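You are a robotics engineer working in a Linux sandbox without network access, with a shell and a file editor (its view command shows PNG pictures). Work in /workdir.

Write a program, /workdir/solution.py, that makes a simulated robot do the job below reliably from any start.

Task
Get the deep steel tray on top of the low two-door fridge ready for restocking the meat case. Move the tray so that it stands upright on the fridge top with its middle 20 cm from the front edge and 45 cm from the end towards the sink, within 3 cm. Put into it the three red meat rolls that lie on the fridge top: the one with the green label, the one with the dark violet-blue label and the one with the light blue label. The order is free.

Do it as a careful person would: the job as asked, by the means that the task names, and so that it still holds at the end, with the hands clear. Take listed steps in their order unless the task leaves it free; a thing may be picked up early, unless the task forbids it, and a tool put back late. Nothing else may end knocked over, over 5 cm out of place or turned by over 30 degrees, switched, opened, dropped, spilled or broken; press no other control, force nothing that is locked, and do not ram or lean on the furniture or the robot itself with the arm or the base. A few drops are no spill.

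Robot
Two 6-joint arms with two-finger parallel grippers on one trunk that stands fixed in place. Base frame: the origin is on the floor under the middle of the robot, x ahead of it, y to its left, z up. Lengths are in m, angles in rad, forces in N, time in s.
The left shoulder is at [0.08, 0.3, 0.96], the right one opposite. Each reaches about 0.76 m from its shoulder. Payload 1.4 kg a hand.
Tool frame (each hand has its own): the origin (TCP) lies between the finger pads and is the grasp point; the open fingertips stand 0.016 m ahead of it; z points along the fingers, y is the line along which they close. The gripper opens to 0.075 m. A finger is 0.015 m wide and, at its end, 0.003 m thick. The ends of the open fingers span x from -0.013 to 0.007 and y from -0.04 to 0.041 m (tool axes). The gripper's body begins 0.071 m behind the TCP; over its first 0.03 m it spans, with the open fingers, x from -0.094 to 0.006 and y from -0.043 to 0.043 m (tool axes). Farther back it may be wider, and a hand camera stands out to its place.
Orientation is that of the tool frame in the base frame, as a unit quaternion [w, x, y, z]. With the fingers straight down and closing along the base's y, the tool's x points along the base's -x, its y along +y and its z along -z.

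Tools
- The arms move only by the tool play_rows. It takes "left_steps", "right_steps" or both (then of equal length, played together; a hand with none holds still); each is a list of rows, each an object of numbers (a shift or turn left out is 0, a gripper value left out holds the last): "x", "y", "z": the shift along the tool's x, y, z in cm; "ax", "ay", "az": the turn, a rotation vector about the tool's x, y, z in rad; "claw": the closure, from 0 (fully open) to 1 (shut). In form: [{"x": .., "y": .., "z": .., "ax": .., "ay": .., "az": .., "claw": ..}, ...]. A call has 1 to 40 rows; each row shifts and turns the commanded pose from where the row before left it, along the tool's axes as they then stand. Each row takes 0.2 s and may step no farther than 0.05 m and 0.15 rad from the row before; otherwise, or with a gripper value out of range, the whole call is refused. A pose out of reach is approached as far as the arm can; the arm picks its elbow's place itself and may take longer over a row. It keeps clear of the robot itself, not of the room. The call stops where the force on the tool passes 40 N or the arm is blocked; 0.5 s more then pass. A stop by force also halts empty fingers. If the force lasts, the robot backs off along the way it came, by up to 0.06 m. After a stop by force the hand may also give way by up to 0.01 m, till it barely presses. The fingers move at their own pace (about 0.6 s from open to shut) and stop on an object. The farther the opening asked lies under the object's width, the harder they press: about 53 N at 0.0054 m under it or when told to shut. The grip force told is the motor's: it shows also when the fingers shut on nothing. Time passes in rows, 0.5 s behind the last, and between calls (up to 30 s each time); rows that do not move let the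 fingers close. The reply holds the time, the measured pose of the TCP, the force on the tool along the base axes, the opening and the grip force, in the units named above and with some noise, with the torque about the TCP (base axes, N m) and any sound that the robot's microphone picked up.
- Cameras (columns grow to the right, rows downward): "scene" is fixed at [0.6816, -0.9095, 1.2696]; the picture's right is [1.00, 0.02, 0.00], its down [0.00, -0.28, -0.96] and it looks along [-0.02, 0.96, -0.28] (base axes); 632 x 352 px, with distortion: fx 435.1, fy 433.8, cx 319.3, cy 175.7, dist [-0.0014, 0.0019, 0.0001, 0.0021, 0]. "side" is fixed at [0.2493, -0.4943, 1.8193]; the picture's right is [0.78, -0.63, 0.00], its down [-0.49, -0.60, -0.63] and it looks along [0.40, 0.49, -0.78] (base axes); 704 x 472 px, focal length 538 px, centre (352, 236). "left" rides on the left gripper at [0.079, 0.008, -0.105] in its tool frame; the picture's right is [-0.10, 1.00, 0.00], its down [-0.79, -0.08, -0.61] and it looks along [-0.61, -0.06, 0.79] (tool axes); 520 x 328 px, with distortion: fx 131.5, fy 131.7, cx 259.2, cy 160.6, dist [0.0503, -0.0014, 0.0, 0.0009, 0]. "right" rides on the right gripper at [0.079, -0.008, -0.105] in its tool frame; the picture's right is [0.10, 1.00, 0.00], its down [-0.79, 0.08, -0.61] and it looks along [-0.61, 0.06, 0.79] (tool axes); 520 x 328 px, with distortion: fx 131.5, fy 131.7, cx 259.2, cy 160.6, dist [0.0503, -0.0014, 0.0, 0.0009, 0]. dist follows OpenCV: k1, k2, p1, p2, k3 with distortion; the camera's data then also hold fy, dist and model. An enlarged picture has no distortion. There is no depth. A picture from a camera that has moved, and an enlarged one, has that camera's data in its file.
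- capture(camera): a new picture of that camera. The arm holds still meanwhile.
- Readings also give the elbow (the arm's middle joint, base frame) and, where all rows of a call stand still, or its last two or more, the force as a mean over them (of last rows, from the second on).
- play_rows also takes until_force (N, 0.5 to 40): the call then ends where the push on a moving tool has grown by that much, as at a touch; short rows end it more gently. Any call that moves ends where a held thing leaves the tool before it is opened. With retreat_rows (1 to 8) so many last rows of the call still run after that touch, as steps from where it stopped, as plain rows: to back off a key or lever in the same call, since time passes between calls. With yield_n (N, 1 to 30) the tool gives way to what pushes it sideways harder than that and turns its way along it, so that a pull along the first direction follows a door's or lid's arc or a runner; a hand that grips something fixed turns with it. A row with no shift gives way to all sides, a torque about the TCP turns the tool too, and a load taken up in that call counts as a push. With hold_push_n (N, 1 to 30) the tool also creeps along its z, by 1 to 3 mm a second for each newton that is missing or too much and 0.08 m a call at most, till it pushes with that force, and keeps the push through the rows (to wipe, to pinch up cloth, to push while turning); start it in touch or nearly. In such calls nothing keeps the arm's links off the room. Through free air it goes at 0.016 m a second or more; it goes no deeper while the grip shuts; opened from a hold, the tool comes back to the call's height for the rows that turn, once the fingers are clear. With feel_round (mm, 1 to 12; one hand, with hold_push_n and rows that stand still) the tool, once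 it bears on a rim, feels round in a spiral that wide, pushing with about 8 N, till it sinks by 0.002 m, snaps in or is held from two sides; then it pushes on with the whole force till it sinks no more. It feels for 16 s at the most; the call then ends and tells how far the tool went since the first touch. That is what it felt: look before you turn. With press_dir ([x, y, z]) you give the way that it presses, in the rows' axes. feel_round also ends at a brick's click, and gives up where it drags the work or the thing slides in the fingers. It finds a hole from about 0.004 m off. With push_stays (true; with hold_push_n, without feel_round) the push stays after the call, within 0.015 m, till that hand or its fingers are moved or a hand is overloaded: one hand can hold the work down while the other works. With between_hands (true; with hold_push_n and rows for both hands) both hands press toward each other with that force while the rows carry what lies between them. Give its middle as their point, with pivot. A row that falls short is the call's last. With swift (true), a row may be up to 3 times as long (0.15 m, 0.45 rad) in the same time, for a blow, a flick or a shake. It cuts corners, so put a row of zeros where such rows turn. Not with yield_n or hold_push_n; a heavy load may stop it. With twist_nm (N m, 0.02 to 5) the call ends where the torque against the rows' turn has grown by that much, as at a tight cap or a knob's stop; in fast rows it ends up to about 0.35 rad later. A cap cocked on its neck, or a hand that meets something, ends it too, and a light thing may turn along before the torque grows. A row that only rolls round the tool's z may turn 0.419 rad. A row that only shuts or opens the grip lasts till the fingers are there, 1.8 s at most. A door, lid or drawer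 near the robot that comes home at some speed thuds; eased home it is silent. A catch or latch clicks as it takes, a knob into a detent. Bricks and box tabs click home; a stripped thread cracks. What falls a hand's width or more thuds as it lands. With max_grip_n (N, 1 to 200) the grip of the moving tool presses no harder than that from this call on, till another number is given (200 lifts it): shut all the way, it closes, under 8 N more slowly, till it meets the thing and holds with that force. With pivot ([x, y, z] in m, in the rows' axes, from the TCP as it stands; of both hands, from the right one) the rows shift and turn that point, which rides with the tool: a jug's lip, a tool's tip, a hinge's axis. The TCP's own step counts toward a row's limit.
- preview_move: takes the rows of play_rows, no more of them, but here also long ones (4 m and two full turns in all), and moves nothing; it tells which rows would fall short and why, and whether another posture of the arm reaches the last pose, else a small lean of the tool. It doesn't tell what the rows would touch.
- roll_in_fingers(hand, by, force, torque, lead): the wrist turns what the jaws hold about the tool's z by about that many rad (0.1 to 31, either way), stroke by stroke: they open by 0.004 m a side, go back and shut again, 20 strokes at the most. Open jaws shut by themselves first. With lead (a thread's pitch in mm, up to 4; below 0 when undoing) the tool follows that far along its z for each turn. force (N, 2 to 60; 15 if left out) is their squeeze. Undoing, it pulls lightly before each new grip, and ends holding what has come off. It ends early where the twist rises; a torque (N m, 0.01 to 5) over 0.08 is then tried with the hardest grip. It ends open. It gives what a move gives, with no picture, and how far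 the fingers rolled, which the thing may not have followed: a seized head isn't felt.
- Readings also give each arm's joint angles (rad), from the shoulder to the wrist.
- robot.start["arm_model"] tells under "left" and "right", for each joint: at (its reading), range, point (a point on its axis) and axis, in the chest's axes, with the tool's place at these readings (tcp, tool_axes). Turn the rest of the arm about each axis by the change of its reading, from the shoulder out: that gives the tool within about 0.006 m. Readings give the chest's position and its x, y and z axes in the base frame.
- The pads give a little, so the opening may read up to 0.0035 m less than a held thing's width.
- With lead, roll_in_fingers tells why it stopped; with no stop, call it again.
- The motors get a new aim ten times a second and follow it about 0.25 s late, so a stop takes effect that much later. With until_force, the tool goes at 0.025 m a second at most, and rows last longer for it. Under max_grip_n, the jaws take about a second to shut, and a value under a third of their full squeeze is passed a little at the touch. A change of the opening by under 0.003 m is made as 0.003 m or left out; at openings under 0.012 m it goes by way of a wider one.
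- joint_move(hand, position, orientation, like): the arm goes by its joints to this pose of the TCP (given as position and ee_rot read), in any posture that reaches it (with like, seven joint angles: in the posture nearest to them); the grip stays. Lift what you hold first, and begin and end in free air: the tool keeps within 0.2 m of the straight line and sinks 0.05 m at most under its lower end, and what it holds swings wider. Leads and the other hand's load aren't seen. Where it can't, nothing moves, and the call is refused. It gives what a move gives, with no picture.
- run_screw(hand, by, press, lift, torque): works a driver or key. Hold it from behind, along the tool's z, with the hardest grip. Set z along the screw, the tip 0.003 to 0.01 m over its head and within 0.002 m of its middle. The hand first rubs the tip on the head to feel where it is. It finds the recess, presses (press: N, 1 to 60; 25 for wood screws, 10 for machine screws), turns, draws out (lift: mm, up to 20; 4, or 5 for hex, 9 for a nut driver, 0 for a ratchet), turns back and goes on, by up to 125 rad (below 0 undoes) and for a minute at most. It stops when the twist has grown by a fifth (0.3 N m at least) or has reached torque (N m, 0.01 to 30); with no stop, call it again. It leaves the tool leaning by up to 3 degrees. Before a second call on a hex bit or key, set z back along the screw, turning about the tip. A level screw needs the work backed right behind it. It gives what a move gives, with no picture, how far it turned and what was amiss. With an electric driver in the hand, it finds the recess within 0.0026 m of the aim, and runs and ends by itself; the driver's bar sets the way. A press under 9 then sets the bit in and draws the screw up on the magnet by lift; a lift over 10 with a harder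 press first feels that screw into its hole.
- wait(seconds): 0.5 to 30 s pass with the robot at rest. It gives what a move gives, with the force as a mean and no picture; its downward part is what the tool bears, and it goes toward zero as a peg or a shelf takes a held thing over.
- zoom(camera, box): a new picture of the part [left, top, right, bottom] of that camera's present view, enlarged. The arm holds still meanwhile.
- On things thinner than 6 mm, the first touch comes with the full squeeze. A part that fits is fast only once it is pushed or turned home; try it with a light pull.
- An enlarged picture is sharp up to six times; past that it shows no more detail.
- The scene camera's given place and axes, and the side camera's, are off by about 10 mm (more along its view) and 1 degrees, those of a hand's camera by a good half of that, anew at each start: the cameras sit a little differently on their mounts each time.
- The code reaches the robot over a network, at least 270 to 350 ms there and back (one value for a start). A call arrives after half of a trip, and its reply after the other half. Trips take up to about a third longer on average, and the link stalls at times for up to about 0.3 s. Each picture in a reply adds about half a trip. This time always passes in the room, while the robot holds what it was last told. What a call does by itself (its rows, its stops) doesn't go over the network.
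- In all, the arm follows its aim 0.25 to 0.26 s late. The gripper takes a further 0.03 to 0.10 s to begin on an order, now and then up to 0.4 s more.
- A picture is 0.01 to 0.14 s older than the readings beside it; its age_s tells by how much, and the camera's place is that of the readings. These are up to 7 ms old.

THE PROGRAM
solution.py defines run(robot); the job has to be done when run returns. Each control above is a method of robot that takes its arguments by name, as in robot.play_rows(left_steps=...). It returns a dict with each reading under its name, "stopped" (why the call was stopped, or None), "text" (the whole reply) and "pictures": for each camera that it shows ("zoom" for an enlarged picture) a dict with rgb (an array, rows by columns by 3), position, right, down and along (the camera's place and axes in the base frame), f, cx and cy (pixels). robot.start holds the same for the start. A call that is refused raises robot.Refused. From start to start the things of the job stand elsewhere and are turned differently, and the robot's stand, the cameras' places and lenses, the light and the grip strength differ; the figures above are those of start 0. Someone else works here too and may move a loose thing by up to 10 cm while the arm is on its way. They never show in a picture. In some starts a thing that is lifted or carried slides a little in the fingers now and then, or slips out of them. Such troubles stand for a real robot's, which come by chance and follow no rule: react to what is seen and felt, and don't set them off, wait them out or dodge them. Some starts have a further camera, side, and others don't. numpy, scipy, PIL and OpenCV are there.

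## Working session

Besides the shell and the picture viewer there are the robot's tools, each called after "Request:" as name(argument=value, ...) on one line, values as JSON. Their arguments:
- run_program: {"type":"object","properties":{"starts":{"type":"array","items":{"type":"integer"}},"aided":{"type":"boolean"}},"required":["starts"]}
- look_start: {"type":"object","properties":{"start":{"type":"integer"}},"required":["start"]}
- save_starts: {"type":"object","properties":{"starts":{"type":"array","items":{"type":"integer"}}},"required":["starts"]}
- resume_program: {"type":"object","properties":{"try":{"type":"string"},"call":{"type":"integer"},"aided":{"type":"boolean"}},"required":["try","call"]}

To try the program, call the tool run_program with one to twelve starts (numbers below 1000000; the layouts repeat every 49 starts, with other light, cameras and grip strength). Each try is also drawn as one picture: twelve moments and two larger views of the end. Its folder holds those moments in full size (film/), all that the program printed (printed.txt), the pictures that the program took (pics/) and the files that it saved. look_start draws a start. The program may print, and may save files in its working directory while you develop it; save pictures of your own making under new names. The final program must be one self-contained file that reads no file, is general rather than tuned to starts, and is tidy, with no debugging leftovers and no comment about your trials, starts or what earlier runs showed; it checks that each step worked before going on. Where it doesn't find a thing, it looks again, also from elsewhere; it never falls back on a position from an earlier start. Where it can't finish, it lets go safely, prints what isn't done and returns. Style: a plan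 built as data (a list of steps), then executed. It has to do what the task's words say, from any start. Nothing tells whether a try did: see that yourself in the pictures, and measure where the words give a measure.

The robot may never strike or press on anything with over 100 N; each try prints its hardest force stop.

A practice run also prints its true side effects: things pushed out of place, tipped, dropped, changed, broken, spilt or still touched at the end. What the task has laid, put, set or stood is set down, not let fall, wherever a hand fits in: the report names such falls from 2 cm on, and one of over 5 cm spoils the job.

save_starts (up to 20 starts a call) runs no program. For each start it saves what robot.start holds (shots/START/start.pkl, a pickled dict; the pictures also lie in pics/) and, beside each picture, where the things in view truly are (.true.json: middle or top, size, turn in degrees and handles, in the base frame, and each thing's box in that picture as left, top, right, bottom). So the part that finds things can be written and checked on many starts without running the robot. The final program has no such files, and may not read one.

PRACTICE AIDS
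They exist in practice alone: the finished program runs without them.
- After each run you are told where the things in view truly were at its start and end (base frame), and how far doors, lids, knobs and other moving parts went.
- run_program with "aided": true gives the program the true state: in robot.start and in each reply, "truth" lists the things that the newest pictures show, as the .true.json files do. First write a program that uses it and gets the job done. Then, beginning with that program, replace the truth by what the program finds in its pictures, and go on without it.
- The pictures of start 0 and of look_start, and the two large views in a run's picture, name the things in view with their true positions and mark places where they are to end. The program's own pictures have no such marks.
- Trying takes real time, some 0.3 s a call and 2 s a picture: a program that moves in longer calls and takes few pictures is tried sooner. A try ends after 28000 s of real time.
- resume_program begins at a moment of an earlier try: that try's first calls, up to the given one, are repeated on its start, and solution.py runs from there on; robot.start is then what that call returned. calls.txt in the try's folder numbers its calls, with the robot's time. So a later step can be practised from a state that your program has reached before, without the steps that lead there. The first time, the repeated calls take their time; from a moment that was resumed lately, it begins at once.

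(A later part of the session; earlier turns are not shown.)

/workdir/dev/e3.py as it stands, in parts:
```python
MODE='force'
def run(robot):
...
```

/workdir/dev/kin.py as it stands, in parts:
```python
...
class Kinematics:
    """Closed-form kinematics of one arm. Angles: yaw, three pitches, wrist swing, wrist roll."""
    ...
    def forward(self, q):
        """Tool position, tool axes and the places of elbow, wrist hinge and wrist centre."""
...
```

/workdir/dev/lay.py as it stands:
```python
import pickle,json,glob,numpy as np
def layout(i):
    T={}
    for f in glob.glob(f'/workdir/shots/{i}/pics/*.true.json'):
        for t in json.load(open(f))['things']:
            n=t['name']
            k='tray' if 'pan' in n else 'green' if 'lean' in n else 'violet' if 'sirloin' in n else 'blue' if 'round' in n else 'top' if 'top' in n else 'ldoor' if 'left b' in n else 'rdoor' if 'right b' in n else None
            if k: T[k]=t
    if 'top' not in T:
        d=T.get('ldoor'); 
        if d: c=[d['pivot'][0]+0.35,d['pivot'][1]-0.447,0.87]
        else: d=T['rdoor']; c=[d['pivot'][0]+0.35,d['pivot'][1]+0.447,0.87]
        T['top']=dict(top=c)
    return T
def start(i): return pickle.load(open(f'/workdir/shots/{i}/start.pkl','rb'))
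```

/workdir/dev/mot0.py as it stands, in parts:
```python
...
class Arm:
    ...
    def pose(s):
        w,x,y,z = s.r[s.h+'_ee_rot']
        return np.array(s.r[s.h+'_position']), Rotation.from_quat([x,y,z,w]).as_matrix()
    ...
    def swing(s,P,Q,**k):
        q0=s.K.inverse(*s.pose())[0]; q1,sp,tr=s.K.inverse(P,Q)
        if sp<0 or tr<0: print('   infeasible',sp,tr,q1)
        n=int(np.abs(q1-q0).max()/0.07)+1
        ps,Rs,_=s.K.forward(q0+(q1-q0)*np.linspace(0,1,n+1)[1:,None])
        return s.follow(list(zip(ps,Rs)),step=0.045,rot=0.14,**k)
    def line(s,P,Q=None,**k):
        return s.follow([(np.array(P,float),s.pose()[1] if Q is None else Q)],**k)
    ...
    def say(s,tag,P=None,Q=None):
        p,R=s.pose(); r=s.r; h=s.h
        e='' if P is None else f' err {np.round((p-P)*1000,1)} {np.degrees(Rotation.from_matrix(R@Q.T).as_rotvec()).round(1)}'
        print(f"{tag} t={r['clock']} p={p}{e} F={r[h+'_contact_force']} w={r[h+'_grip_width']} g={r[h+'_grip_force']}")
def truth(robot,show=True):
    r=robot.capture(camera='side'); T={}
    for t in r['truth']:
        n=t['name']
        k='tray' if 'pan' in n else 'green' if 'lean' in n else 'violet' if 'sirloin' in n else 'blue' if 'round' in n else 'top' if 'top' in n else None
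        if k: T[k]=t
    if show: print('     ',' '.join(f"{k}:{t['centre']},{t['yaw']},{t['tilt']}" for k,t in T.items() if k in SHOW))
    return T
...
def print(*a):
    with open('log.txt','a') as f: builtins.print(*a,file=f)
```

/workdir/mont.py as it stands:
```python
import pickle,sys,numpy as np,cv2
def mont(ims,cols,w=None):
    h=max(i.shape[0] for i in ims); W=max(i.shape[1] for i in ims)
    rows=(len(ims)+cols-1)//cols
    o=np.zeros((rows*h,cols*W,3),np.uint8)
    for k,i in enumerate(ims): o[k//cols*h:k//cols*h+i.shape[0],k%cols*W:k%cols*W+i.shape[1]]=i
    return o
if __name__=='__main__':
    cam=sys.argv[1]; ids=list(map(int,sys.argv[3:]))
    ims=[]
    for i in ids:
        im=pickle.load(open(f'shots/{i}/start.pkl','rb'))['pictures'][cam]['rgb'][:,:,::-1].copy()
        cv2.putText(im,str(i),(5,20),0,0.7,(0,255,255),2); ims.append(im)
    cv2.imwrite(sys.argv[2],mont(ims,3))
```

```bash
cd /workdir; for d in $(ls -d runs/* | tail -2); do echo $d; cut -c1-170 $d/log.txt; done; sed -i "s/MODE='force'/MODE='pos'/" solution.py
```

```text
runs/008_start14
      blue:[0.835, -0.201, 0.901],-172.0,0
stroke 0 r 0.781 rel 1 theta 77 a,b -0.0 0
hover t=16.5 p=[ 0.8205 -0.2036  0.9528] err [ 0.8  0.2 -5.8] [-0.4  0.1  0.1] F=[12.3, 2.6, -0.9] w=0.0 g=0.0
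touch t=17.9 p=[ 0.8205 -0.2034  0.9522] err [ 0.8  0.4 13.6] [-0.2 -1.6 -0.2] F=[2.5, -0.4, 2.7] w=0.0 g=0.1
      blue:[0.835, -0.201, 0.901],-172.0,0
   ! the right wrist leant on something, up to 8 N
drag t=23.0 p=[ 0.7378 -0.2083  0.9609] err [12.4  7.5 22.3] [  2.7 -12.5   0.4] F=[6.5, 1.9, 8.9] w=0.0 g=0.0
      blue:[0.832, -0.202, 0.901],-172.0,0
up t=25.0 p=[ 0.7411 -0.2078  0.9535] F=[-0.3, -0.2, -3.2] w=0.0 g=0.0
      blue:[0.832, -0.202, 0.901],-172.0,0
stroke 1 r 0.778 rel 1 theta 77 a,b -0.0 0
hover t=29.8 p=[ 0.8174 -0.2052  0.9568] err [ 0.7 -0.4 -1.8] [-0.4  0.7 -0.1] F=[-9.6, -1.0, 1.2] w=0.0 g=0.1
touch t=31.2 p=[ 0.8194 -0.2064  0.9537] err [ 2.7 -1.6 15.1] [ 0.3 -3.5  0. ] F=[-1.6, 1.2, 2.6] w=0.0 g=0.0
      blue:[0.834, -0.201, 0.901],-172.0,0
   ! the right wrist leant on something, up to 17 N
   ! stops so far: 1
   ! stopped in row 19 (right hand): the arm was blocked (hand on something outside); the commanded pose is now the measured one
   stopped stopped in row 19 (right hand): the arm was blocked (hand on something outside); the commanded pose is now the measured one
drag t=36.8 p=[ 0.7351 -0.2057  0.9687] err [12.7 11.1 30.1] [  2.2 -14.2   1.3] F=[-0.6, 1.0, 0.1] w=0.0 g=0.1
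      blue:[0.82, -0.203, 0.901],-172.0,0
   ! stops so far: 1
up t=38.8 p=[ 0.7379 -0.2075  1.0483] F=[-2.6, -1.0, -3.0] w=0.0 g=0.0
      blue:[0.82, -0.203, 0.901],-172.0,0
stroke 2 r 0.766 rel 1 theta 77 a,b 0.015 0
   ! stops so far: 1
   ! stops so far: 1
hover t=44.0 p=[ 0.8199 -0.2039  0.9563] err [ 0.4 -0.2 -2.3] [-0.1 -0.7 -0.1] F=[15.0, 3.2, -2.3] w=0.0 g=0.1
   ! stops so far: 1
touch t=45.4 p=[ 0.8209 -0.2039  0.9564] err [ 1.4 -0.2 17.8] [ 0.4 -3.2 -0.1] F=[-2.6, 0.9, 2.8] w=0.0 g=0.0
      blue:[0.823, -0.203, 0.901],-172.0,0
   ! the right wrist leant on something, up to 11 N
   ! stops so far: 2
   ! stopped in row 19 (right hand): the arm was blocked (hand on something outside); the commanded pose is now the measured one
   stopped stopped in row 19 (right hand): the arm was blocked (hand on something outside); the commanded pose is now the measured one
drag t=51.0 p=[ 0.7348 -0.2027  0.9612] err [ 9.5 13.1 22.6] [  2.1 -11.8   1.2] F=[0.1, 0.1, 0.1] w=0.0 g=0.0
      blue:[0.806, -0.205, 0.901],-172.0,0
   ! stops so far: 2
up t=53.0 p=[ 0.7379 -0.2026  1.0388] F=[4.6, 2.9, -3.7] w=0.0 g=0.2
      blue:[0.806, -0.205, 0.901],-172.0,0
runs/008_start35
      blue:[0.822, -0.301, 0.901],-83.0,0
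stroke 0 r 0.762 rel 83 theta 74 a,b -0.0 0.012
hover t=15.1 p=[ 0.82   -0.2988  0.9521] err [ 1.4 -0.  -4.9] [ 0.1 -0.   0. ] F=[6.8, -0.1, 0.1] w=0.0 g=8.5
touch t=16.6 p=[ 0.8192 -0.2998  0.9309] err [ 0.6 -1.  -6.1] [ 0.  -0.7 -0.1] F=[15.1, -0.1, -0.5] w=0.0 g=8.6
      blue:[0.822, -0.301, 0.901],-83.0,0
   ! the right wrist leant on something, up to 9 N
drag t=20.3 p=[ 0.7705 -0.3009  0.9239] err [  7.6  -2.2 -13.1] [ 0.  -4.8 -0.6] F=[12.3, -1.3, 1.2] w=0.0 g=8.5
      blue:[0.808, -0.303, 0.901],-83.0,26
   ! the right wrist leant on something, up to 13 N
up t=22.4 p=[ 0.7693 -0.301   0.9768] F=[-1.8, 0.6, -1.8] w=0.0 g=8.7
      blue:[0.808, -0.303, 0.901],-83.0,26
stroke 1 r 0.748 rel 83 theta 68 a,b -0.0 0.012
hover t=26.5 p=[ 0.8057 -0.3004  0.9614] err [0.6 0.3 2.8] [-0.1 -0.4  0.2] F=[4.3, 0.3, 1.9] w=0.0 g=8.6
touch t=28.0 p=[ 0.805  -0.3009  0.9323] err [-0.1 -0.2 -6.3] [-0.3  0.  -0.2] F=[8.5, -0.5, 1.0] w=0.0 g=8.1
      blue:[0.808, -0.303, 0.901],-83.0,26
drag t=31.6 p=[ 0.7597 -0.3026  0.9156] err [ 10.2  -2.1 -23. ] [ 0.  -5.2 -0.7] F=[7.0, -1.3, 1.5] w=0.0 g=8.9
      blue:[0.795, -0.304, 0.901],-83.0,51
up t=33.7 p=[ 0.7587 -0.3012  0.9676] F=[3.4, -0.1, -4.0] w=0.0 g=8.4
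      blue:[0.795, -0.304, 0.901],-83.0,51
stroke 2 r 0.735 rel 83 theta 62 a,b -0.0 0.012
hover t=38.1 p=[ 0.7938 -0.3013  0.963 ] err [1.  0.4 2.9] [-0.3 -0.3  0.3] F=[-1.2, -0.8, 0.6] w=0.0 g=8.3
touch t=39.5 p=[ 0.7965 -0.3027  0.9333] err [ 3.7 -1.  -6.8] [ 0.  -1.1  0. ] F=[2.7, -0.2, 1.3] w=0.0 g=8.3
      blue:[0.795, -0.304, 0.901],-83.0,51
drag t=43.1 p=[ 0.7525 -0.3066  0.928 ] err [ 15.3  -5.2 -12.1] [-0.1 -6.9 -0.9] F=[2.7, -0.9, 2.3] w=0.0 g=9.1
      blue:[0.773, -0.307, 0.902],-83.0,92
up t=45.2 p=[ 0.7496 -0.3046  0.9649] F=[-0.7, -0.7, -3.9] w=0.0 g=8.1
      blue:[0.767, -0.308, 0.901],-83.0,103
```

```bash
cd /workdir; cat > /tmp/t.py <<'E'
import sys; sys.path.insert(0,'/workdir/dev');sys.path.insert(0,'/workdir')
from lay import *
from mont import mont
import cv2
ims=[]
for i in range(12,60):
    s=start(i);p=s['pictures']['scene']
    im=p['rgb'][:,:,::-1].copy(); im=cv2.resize(im,None,fx=0.5,fy=0.5,interpolation=cv2.INTER_AREA)
    cv2.putText(im,str(i),(5,15),0,0.5,(0,255,255),1); ims.append(im)
cv2.imwrite('/tmp/m1.png',mont(ims,6))
ims=[]
for i in range(0,12):
    s=start(i);p=s['pictures']['left' if i%2 else 'right']
    im=p['rgb'][:,:,::-1].copy()
    cv2.putText(im,str(i),(5,15),0,0.5,(0,255,255),1); ims.append(im)
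cv2.imwrite('/tmp/m2.png',mont(ims,3))
E
python3 /tmp/t.py
```

```text
(no output)
```

View /tmp/m1.png

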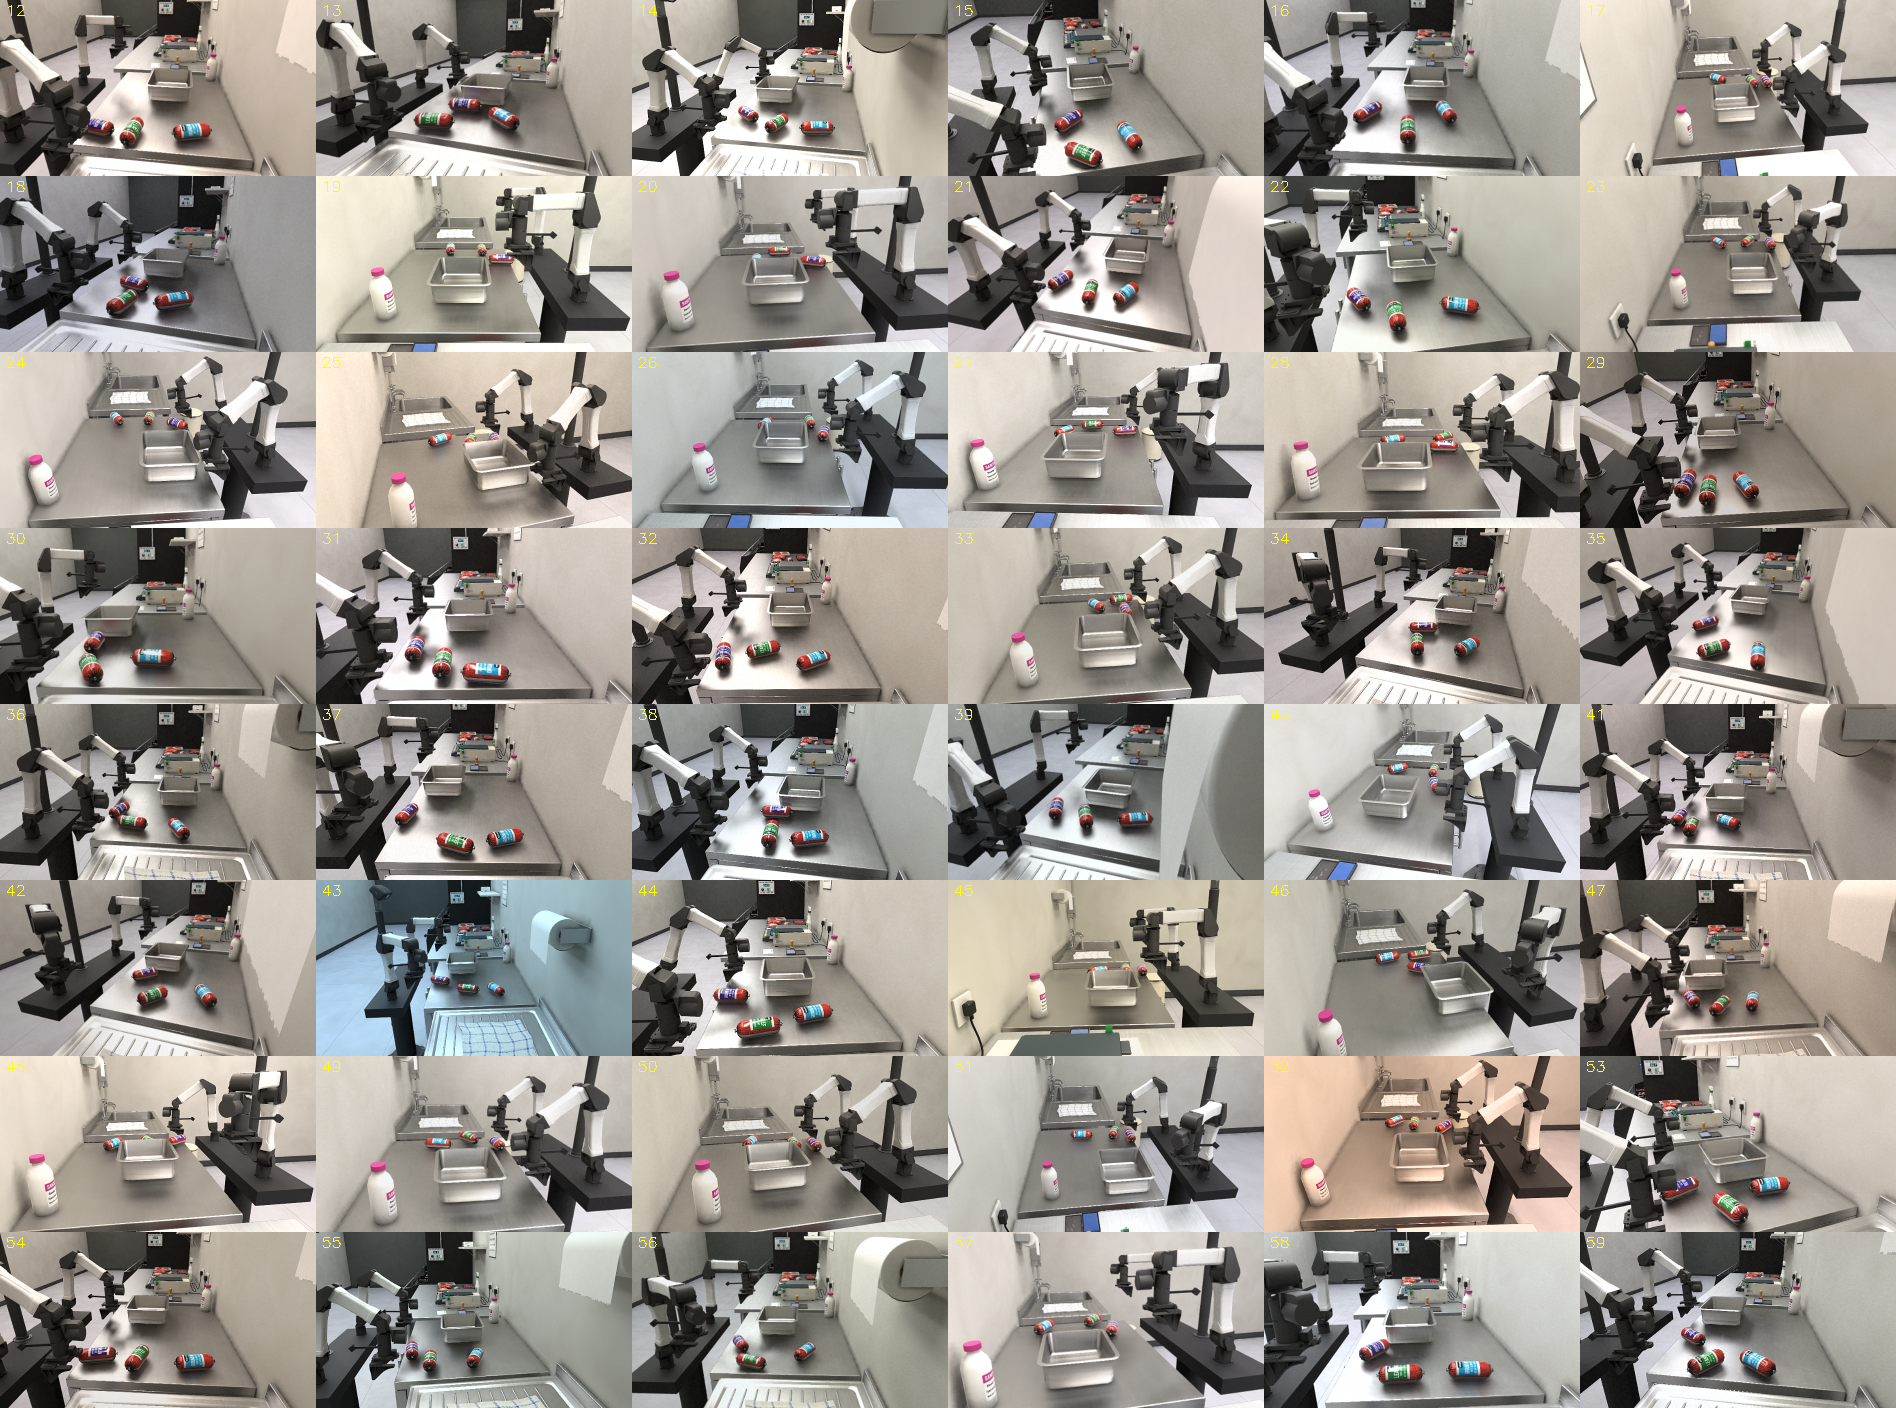

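```bash
cd /workdir; cat > /tmp/t.py <<'E'
import sys; sys.path.insert(0,'/workdir/dev')
from kin import *
from lay import *
import cv2
np.set_printoptions(precision=3,suppress=True)
s=start(0)
rng=np.random.default_rng(0)
mask=np.ones((328,520),np.uint8)
cv2.fillPoly(mask,[np.array(p) for p in ([(224,145),(135,232),(180,262),(226,250)],[(296,148),(378,232),(338,262),(292,250)],[(165,225),(340,225),(340,298),(312,300),(312,328),(203,328),(203,300),(165,298)])],0)
for h,sg in (('right',-1),('left',1)):
    K=Kinematics(s['arm_model'][h],np.array(s['chest position']))
    cam=np.array([0.079,0.008*sg,-0.105]);C=np.array([[-0.10*sg,1,0],[-0.79,-0.08*sg,-0.61],[-0.61,-0.06*sg,0.79]])
    ys=np.linspace(-0.47,0.12,12) if sg<0 else np.linspace(-0.05,0.63,12)
    X=np.array([[x,y,0.87] for x in np.linspace(0.28,1.0,14) for y in ys])
    q=rng.uniform(K.low+0.12,K.high-0.12,(200000,6));q[:,0]=rng.uniform(-0.8,0.8,len(q));q[:,1]=rng.uniform(-0.4,0.8,len(q));q[:,2]=rng.uniform(0.25,1.2,len(q));q[:,3]=rng.uniform(1.3,1.68,len(q));q[:,4]*=0.5;q[:,5]=rng.uniform(-1.85,1.85,len(q))
    p,R,J=K.forward(q);ok=(p[:,2]>1.1)&(p[:,1]*sg>0.12)&(R[:,2,2]<-0.3);q,p,R=q[ok],p[ok],R[ok]
    c=p+R@cam;A=C@R.transpose(0,2,1)
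    d=np.einsum('nij,nkj->nki',A,X[None]-c[:,None]);z=np.maximum(d[...,2],1e-3);xy=d[...,:2]/z[...,None];r2=(xy**2).sum(-1,keepdims=True);uv=xy*(1+0.0503*np.minimum(r2,9))*131.5+[259,160]
    ins=(uv[...,0]>12)&(uv[...,0]<508)&(uv[...,1]>12)&(uv[...,1]<316)
    vis=ins&(mask[uv[...,1].clip(0,327).astype(int),uv[...,0].clip(0,519).astype(int)]>0)
    sc=vis.mean(1)+0.3*(c[:,2]-1.2)
    for j in np.argsort(-sc)[:6]: print(h,q[j],'vis',vis[j].mean().round(2),'tcp',p[j],'cam',c[j],'z',R[j,:,2])
E
python3 /tmp/t.py
```

```text
right [ 0.751 -0.327  0.839  1.673 -0.493 -1.844] vis 0.94 tcp [ 0.307 -0.228  1.324] cam [ 0.253 -0.299  1.421] z [ 0.849  0.145 -0.508]
right [ 0.767 -0.192  0.929  1.639 -0.629 -1.785] vis 0.95 tcp [ 0.348 -0.206  1.28 ] cam [ 0.296 -0.255  1.391] z [ 0.812 -0.035 -0.583]
right [ 0.363 -0.399  0.944  1.621 -0.282 -1.847] vis 0.94 tcp [ 0.314 -0.296  1.304] cam [ 0.25  -0.365  1.397] z [ 0.842  0.022 -0.539]
right [ 0.73  -0.306  0.934  1.678 -0.6   -1.602] vis 0.94 tcp [ 0.316 -0.245  1.292] cam [ 0.253 -0.309  1.387] z [ 0.833 -0.012 -0.553]
right [-0.458 -0.256  0.542  1.662  0.303 -1.407] vis 0.93 tcp [ 0.288 -0.403  1.36 ] cam [ 0.175 -0.467  1.384] z [ 0.928 -0.125 -0.351]
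right [-0.235 -0.3    0.663  1.659  0.21  -1.369] vis 0.94 tcp [ 0.3   -0.365  1.333] cam [ 0.198 -0.443  1.363] z [ 0.904 -0.003 -0.427]
left [-0.75  -0.265  1.044  1.642  0.699  1.834] vis 0.94 tcp [0.339 0.231 1.271] cam [0.285 0.266 1.386] z [ 0.808  0.127 -0.575]
left [-0.613 -0.232  0.998  1.657  0.647  1.838] vis 0.93 tcp [0.351 0.259 1.27 ] cam [0.297 0.292 1.385] z [ 0.776  0.191 -0.601]
left [ 0.63  -0.184  0.934  1.618 -0.707 -1.774] vis 0.93 tcp [0.361 0.346 1.287] cam [0.287 0.302 1.386] z [ 0.812 -0.212 -0.544]
left [-0.596 -0.212  1.033  1.614  0.651  1.628] vis 0.92 tcp [0.358 0.262 1.255] cam [0.294 0.304 1.363] z [ 0.768  0.211 -0.605]
left [ 0.428 -0.174  0.837  1.638 -0.646 -1.815] vis 0.91 tcp [0.363 0.291 1.306] cam [0.28  0.254 1.402] z [ 0.791 -0.301 -0.532]
left [-0.635 -0.063  0.817  1.596  0.699  1.752] vis 0.91 tcp [0.389 0.232 1.291] cam [0.321 0.27  1.398] z [ 0.821  0.194 -0.538]
```

```bash
cd /workdir; cat > dev/e4.py <<'E'
def proj(p,X):
    d=np.asarray(X)-p['position']; z=d@p['along']
    xy=np.stack([d@p['right']/z,d@p['down']/z],-1); r2=(xy**2).sum(-1,keepdims=True)
    k=p.get('dist',[0,0]);xy=xy*(1+k[0]*r2+k[1]*r2*r2)
    return xy*[p['f'],p.get('fy',p['f'])]+[p['cx'],p['cy']]
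def run(robot):
    import pickle
    A={h:Arm(robot,h) for h in ('left','right')}
    for h,sg in (('left',1),('right',-1)):
        a=A[h];a.line([*a.pose()[0][:2],1.02])
        P,Q,_=a.K.forward(np.array([-0.7*sg,-0.1,0.9,1.65,0.6*sg,1.8*sg]));a.swing(P,Q);a.say(h,P,Q)
    out={'r':a.r,'pics':{}}
    T=truth(robot)
    for c in robot.start['pictures']:
        p=robot.capture(camera=c)['pictures'][c];out['pics'][c]=p
        if c in A:
            H,W=p['rgb'].shape[:2]
            for name,X in (('tray',[np.array(T['tray']['centre'])+[x,y,0.05] for x in(-.2,.2) for y in(-.22,.22)]),('rolls',[[x,y,.9] for x in(.28,.93) for y in(-.45,.1)])):
                if (name=='tray')!=(c=='left'): continue
                u=proj(p,X);b=np.r_[u.min(0),u.max(0)].clip(0,[W,H,W,H]).astype(int).tolist()
                out['pics'][c+'_zoom']=robot.zoom(camera=c,box=b)['pictures']['zoom']
    pickle.dump(out,open('data.pkl','wb'))
E
cat dev/kin.py dev/mot0.py dev/e4.py > solution.py
```

```text
(no output)
```

Request:
run_program(starts=[0,1,2,4,6,14,20,39,43,45,52,57], aided=true)

```text
start 0: the program ran to its end; ended at 19 s after 11 calls; force stops 0; side effects: none; picture: runs/009_start0/film.png
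truly, at the start (base frame, m): steel pan middle [0.627, 0.284, 0.92], turned -90.0 degrees; bench fridge top top [0.698, 0.13, 0.87], turned -90.0 degrees; one-pound lean beef roll middle [0.56, -0.253, 0.901], turned -55.0 degrees; one-pound ground sirloin roll middle [0.404, -0.126, 0.901], turned 99.0 degrees; one-pound ground round roll middle [0.753, -0.152, 0.901], turned -13.0 degrees; left bench fridge door middle [0.37, 0.353, 0.546], turned to 0.0 degrees (shut 0.0, open 105.0); right bench fridge door middle [0.37, -0.093, 0.546], turned to 0.0 degrees (shut 0.0, open 105.0)
truly, at the end (base frame, m): steel pan middle [0.627, 0.284, 0.92], turned -90.0 degrees; bench fridge top top [0.698, 0.13, 0.87], turned -90.0 degrees; one-pound lean beef roll middle [0.56, -0.253, 0.901], turned -55.0 degrees; one-pound ground sirloin roll middle [0.404, -0.126, 0.901], turned 99.0 degrees; one-pound ground round roll middle [0.753, -0.152, 0.901], turned -13.0 degrees
truly, parts that move: left bench fridge door turns from 0 (shut) to 105 (open) degrees: 0 at the start, 0 to 0 on the way, 0 at the end; right bench fridge door turns from 0 (shut) to 105 (open) degrees: 0 at the start, 0 to 0 on the way, 0 at the end

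start 1: the program ran to its end; ended at 19 s after 11 calls; force stops 0; side effects: none; picture: runs/009_start1/film.png
truly, at the start (base frame, m): steel pan middle [0.65, 0.204, 0.92], turned -90.0 degrees; bench fridge top top [0.698, 0.13, 0.87], turned -90.0 degrees; one-pound lean beef roll middle [0.483, -0.131, 0.901], turned -87.0 degrees; one-pound ground sirloin roll middle [0.373, -0.09, 0.901], turned -90.0 degrees; one-pound ground round roll middle [0.731, -0.217, 0.901], turned -115.0 degrees; left bench fridge door middle [0.37, 0.353, 0.546], turned to 0.0 degrees (shut 0.0, open 105.0); right bench fridge door middle [0.37, -0.093, 0.546], turned to 0.0 degrees (shut 0.0, open 105.0)
truly, at the end (base frame, m): steel pan middle [0.65, 0.204, 0.92], turned -90.0 degrees; bench fridge top top [0.698, 0.13, 0.87], turned -90.0 degrees; one-pound lean beef roll middle [0.483, -0.131, 0.901], turned -87.0 degrees; one-pound ground sirloin roll middle [0.373, -0.09, 0.901], turned -90.0 degrees; one-pound ground round roll middle [0.731, -0.217, 0.901], turned -115.0 degrees
truly, parts that move: left bench fridge door turns from 0 (shut) to 105 (open) degrees: 0 at the start, 0 to 0 on the way, 0 at the end; right bench fridge door turns from 0 (shut) to 105 (open) degrees: 0 at the start, 0 to 0 on the way, 0 at the end

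start 2: the program ran to its end; ended at 17 s after 11 calls; force stops 0; side effects: none; picture: runs/009_start2/film.png
truly, at the start (base frame, m): steel pan middle [0.519, 0.274, 0.92], turned -90.0 degrees; bench fridge top top [0.698, 0.03, 0.87], turned -90.0 degrees; one-pound lean beef roll middle [0.482, -0.254, 0.901], turned 71.0 degrees; one-pound ground sirloin roll middle [0.373, -0.19, 0.901], turned -90.0 degrees; one-pound ground round roll middle [0.723, -0.24, 0.901], turned 172.0 degrees; right bench fridge door middle [0.37, -0.193, 0.546], turned to 0.0 degrees (shut 0.0, open 105.0); log card middle [0.55, 0.66, 0.88], turned -86.0 degrees
truly, at the end (base frame, m): steel pan middle [0.519, 0.274, 0.92], turned -90.0 degrees; bench fridge top top [0.698, 0.03, 0.87], turned -90.0 degrees; one-pound lean beef roll middle [0.482, -0.254, 0.901], turned 71.0 degrees; one-pound ground sirloin roll middle [0.373, -0.19, 0.901], turned -90.0 degrees; one-pound ground round roll middle [0.723, -0.24, 0.901], turned 172.0 degrees
truly, parts that move: right bench fridge door turns from 0 (shut) to 105 (open) degrees: 0 at the start, 0 to 0 on the way, 0 at the end

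start 4: the program ran to its end; ended at 19 s after 11 calls; force stops 0; side effects: none; picture: runs/009_start4/film.png
truly, at the start (base frame, m): steel pan middle [0.733, 0.095, 0.92], turned -90.0 degrees; bench fridge top top [0.698, 0.08, 0.87], turned -90.0 degrees; one-pound lean beef roll middle [0.607, -0.261, 0.901], turned 108.0 degrees; one-pound ground sirloin roll middle [0.469, -0.078, 0.901], turned -157.0 degrees; one-pound ground round roll middle [0.798, -0.177, 0.901], turned -6.0 degrees; left bench fridge door middle [0.37, 0.303, 0.546], turned to 0.0 degrees (shut 0.0, open 105.0); right bench fridge door middle [0.37, -0.143, 0.546], turned to 0.0 degrees (shut 0.0, open 105.0)
truly, at the end (base frame, m): steel pan middle [0.733, 0.095, 0.92], turned -90.0 degrees; bench fridge top top [0.698, 0.08, 0.87], turned -90.0 degrees; one-pound lean beef roll middle [0.607, -0.261, 0.901], turned 108.0 degrees; one-pound ground sirloin roll middle [0.469, -0.078, 0.901], turned -157.0 degrees; one-pound ground round roll middle [0.798, -0.177, 0.901], turned -6.0 degrees
truly, parts that move: left bench fridge door turns from 0 (shut) to 105 (open) degrees: 0 at the start, 0 to 0 on the way, 0 at the end; right bench fridge door turns from 0 (shut) to 105 (open) degrees: 0 at the start, 0 to 0 on the way, 0 at the end

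start 6: the program ran to its end; ended at 19 s after 11 calls; force stops 0; side effects: none; picture: runs/009_start6/film.png
truly, at the start (base frame, m): steel pan middle [0.731, 0.174, 0.92], turned -90.0 degrees; bench fridge top top [0.748, 0.08, 0.87], turned -90.0 degrees; one-pound lean beef roll middle [0.547, -0.242, 0.901], turned 90.0 degrees; one-pound ground sirloin roll middle [0.448, -0.115, 0.901], turned 97.0 degrees; one-pound ground round roll middle [0.768, -0.241, 0.901], turned -111.0 degrees; left bench fridge door middle [0.42, 0.303, 0.546], turned to 0.0 degrees (shut 0.0, open 105.0); right bench fridge door middle [0.42, -0.143, 0.546], turned to 0.0 degrees (shut 0.0, open 105.0)
truly, at the end (base frame, m): steel pan middle [0.731, 0.174, 0.92], turned -90.0 degrees; bench fridge top top [0.748, 0.08, 0.87], turned -90.0 degrees; one-pound lean beef roll middle [0.547, -0.242, 0.901], turned 90.0 degrees; one-pound ground sirloin roll middle [0.448, -0.115, 0.901], turned 97.0 degrees; one-pound ground round roll middle [0.768, -0.241, 0.901], turned -111.0 degrees
truly, parts that move: left bench fridge door turns from 0 (shut) to 105 (open) degrees: 0 at the start, 0 to 0 on the way, 0 at the end; right bench fridge door turns from 0 (shut) to 105 (open) degrees: 0 at the start, 0 to 0 on the way, 0 at the end

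start 14: the program ran to its end; ended at 18 s after 11 calls; force stops 0; side effects: none; picture: runs/009_start14/film.png
truly, at the start (base frame, m): steel pan middle [0.533, 0.306, 0.92], turned -90.0 degrees; bench fridge top top [0.698, 0.13, 0.87], turned -90.0 degrees; one-pound lean beef roll middle [0.634, -0.179, 0.901], turned 67.0 degrees; one-pound ground sirloin roll middle [0.455, -0.096, 0.901], turned 139.0 degrees; one-pound ground round roll middle [0.835, -0.201, 0.901], turned -172.0 degrees; log card middle [0.55, 0.76, 0.88], turned -86.0 degrees; left bench fridge door middle [0.37, 0.353, 0.546], turned to 0.0 degrees (shut 0.0, open 105.0); right bench fridge door middle [0.37, -0.093, 0.546], turned to 0.0 degrees (shut 0.0, open 105.0)
truly, at the end (base frame, m): steel pan middle [0.533, 0.306, 0.92], turned -90.0 degrees; bench fridge top top [0.698, 0.13, 0.87], turned -90.0 degrees; one-pound lean beef roll middle [0.634, -0.179, 0.901], turned 67.0 degrees; one-pound ground sirloin roll middle [0.455, -0.096, 0.901], turned 139.0 degrees; one-pound ground round roll middle [0.835, -0.201, 0.901], turned -172.0 degrees
truly, parts that move: left bench fridge door turns from 0 (shut) to 105 (open) degrees: 0 at the start, 0 to 0 on the way, 0 at the end; right bench fridge door turns from 0 (shut) to 105 (open) degrees: 0 at the start, 0 to 0 on the way, 0 at the end

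start 20: the program ran to its end; ended at 16 s after 11 calls; force stops 0; side effects: none; picture: runs/009_start20/film.png
truly, at the start (base frame, m): steel pan middle [0.61, 0.181, 0.92], turned -90.0 degrees; bench fridge top top [0.648, 0.08, 0.87], turned -90.0 degrees; one-pound lean beef roll middle [0.571, -0.328, 0.901], turned -1.0 degrees; one-pound ground sirloin roll middle [0.385, -0.089, 0.901], turned -25.0 degrees; one-pound ground round roll middle [0.715, -0.139, 0.901], turned 93.0 degrees
truly, at the end (base frame, m): steel pan middle [0.61, 0.181, 0.92], turned -90.0 degrees; bench fridge top top [0.648, 0.08, 0.87], turned -90.0 degrees; one-pound lean beef roll middle [0.571, -0.328, 0.901], turned -1.0 degrees; one-pound ground sirloin roll middle [0.385, -0.089, 0.901], turned -25.0 degrees; one-pound ground round roll middle [0.715, -0.139, 0.901], turned 93.0 degrees

start 39: the program ran to its end; ended at 16 s after 11 calls; force stops 0; side effects: none; picture: runs/009_start39/film.png
truly, at the start (base frame, m): steel pan middle [0.617, 0.171, 0.92], turned -90.0 degrees; bench fridge top top [0.648, 0.18, 0.87], turned -90.0 degrees; one-pound lean beef roll middle [0.558, -0.116, 0.901], turned -63.0 degrees; one-pound ground sirloin roll middle [0.393, -0.088, 0.901], turned 111.0 degrees; one-pound ground round roll middle [0.79, -0.084, 0.901], turned -161.0 degrees
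truly, at the end (base frame, m): steel pan middle [0.617, 0.171, 0.92], turned -90.0 degrees; bench fridge top top [0.648, 0.18, 0.87], turned -90.0 degrees; one-pound lean beef roll middle [0.558, -0.116, 0.901], turned -63.0 degrees; one-pound ground sirloin roll middle [0.393, -0.088, 0.901], turned 111.0 degrees; one-pound ground round roll middle [0.79, -0.084, 0.901], turned -161.0 degrees

start 43: the program ran to its end; ended at 17 s after 11 calls; force stops 0; side effects: none; picture: runs/009_start43/film.png
truly, at the start (base frame, m): steel pan middle [0.529, 0.215, 0.92], turned -90.0 degrees; bench fridge top top [0.648, -0.02, 0.87], turned -90.0 degrees; one-pound lean beef roll middle [0.574, -0.278, 0.901], turned 163.0 degrees; one-pound ground sirloin roll middle [0.368, -0.113, 0.901], turned 156.0 degrees; one-pound ground round roll middle [0.765, -0.299, 0.901], turned -59.0 degrees; log card middle [0.5, 0.61, 0.88], turned -86.0 degrees
truly, at the end (base frame, m): steel pan middle [0.529, 0.215, 0.92], turned -90.0 degrees; bench fridge top top [0.648, -0.02, 0.87], turned -90.0 degrees; one-pound lean beef roll middle [0.574, -0.278, 0.901], turned 163.0 degrees; one-pound ground sirloin roll middle [0.368, -0.113, 0.901], turned 156.0 degrees; one-pound ground round roll middle [0.765, -0.299, 0.901], turned -59.0 degrees

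start 45: the program ran to its end; ended at 16 s after 11 calls; force stops 0; side effects: none; picture: runs/009_start45/film.png
truly, at the start (base frame, m): steel pan middle [0.543, 0.217, 0.92], turned -90.0 degrees; bench fridge top top [0.648, 0.08, 0.87], turned -90.0 degrees; one-pound lean beef roll middle [0.434, -0.197, 0.901], turned 88.0 degrees; one-pound ground sirloin roll middle [0.324, -0.183, 0.901], turned 87.0 degrees; one-pound ground round roll middle [0.622, -0.176, 0.901], turned 23.0 degrees
truly, at the end (base frame, m): steel pan middle [0.543, 0.217, 0.92], turned -90.0 degrees; bench fridge top top [0.648, 0.08, 0.87], turned -90.0 degrees; one-pound lean beef roll middle [0.434, -0.197, 0.901], turned 88.0 degrees; one-pound ground sirloin roll middle [0.324, -0.183, 0.901], turned 87.0 degrees; one-pound ground round roll middle [0.622, -0.176, 0.901], turned 23.0 degrees

start 52: the program ran to its end; ended at 19 s after 11 calls; force stops 0; side effects: none; picture: runs/009_start52/film.png
truly, at the start (base frame, m): steel pan middle [0.602, 0.249, 0.92], turned -90.0 degrees; bench fridge top top [0.698, 0.13, 0.87], turned -90.0 degrees; one-pound lean beef roll middle [0.626, -0.192, 0.901], turned -98.0 degrees; one-pound ground sirloin roll middle [0.432, -0.121, 0.901], turned 51.0 degrees; one-pound ground round roll middle [0.762, -0.225, 0.901], turned 46.0 degrees; left bench fridge door middle [0.37, 0.353, 0.546], turned to 0.0 degrees (shut 0.0, open 105.0); right bench fridge door middle [0.37, -0.093, 0.546], turned to 0.0 degrees (shut 0.0, open 105.0)
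truly, at the end (base frame, m): steel pan middle [0.602, 0.249, 0.92], turned -90.0 degrees; bench fridge top top [0.698, 0.13, 0.87], turned -90.0 degrees; one-pound lean beef roll middle [0.626, -0.192, 0.901], turned -98.0 degrees; one-pound ground sirloin roll middle [0.432, -0.121, 0.901], turned 51.0 degrees; one-pound ground round roll middle [0.762, -0.225, 0.901], turned 46.0 degrees
truly, parts that move: left bench fridge door turns from 0 (shut) to 105 (open) degrees: 0 at the start, 0 to 0 on the way, 0 at the end; right bench fridge door turns from 0 (shut) to 105 (open) degrees: 0 at the start, 0 to 0 on the way, 0 at the end

start 57: the program ran to its end; ended at 16 s after 11 calls; force stops 0; side effects: none; picture: runs/009_start57/film.png
truly, at the start (base frame, m): steel pan middle [0.662, 0.256, 0.92], turned -90.0 degrees; bench fridge top top [0.648, 0.08, 0.87], turned -90.0 degrees; one-pound lean beef roll middle [0.526, -0.304, 0.901], turned -129.0 degrees; one-pound ground sirloin roll middle [0.447, -0.098, 0.901], turned 72.0 degrees; one-pound ground round roll middle [0.819, -0.218, 0.901], turned -118.0 degrees
truly, at the end (base frame, m): steel pan middle [0.662, 0.256, 0.92], turned -90.0 degrees; bench fridge top top [0.648, 0.08, 0.87], turned -90.0 degrees; one-pound lean beef roll middle [0.526, -0.304, 0.901], turned -129.0 degrees; one-pound ground sirloin roll middle [0.447, -0.098, 0.901], turned 72.0 degrees; one-pound ground round roll middle [0.819, -0.218, 0.901], turned -118.0 degrees
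```

```bash
cd /workdir; cat > /tmp/t.py <<'E'
import sys,glob,pickle,cv2; sys.path.insert(0,'/workdir')
from mont import mont
ims=[]
for d in sorted(glob.glob('/workdir/runs/009_*'))[:5]:
    o=pickle.load(open(d+'/data.pkl','rb'))
    ims+=[o['pics'][c]['rgb'][:,:,::-1] for c in ('left','left_zoom','right','right_zoom')]
cv2.imwrite('/tmp/m.png',mont(ims,4))
E
python3 /tmp/t.py
```

```text
(no output)
```

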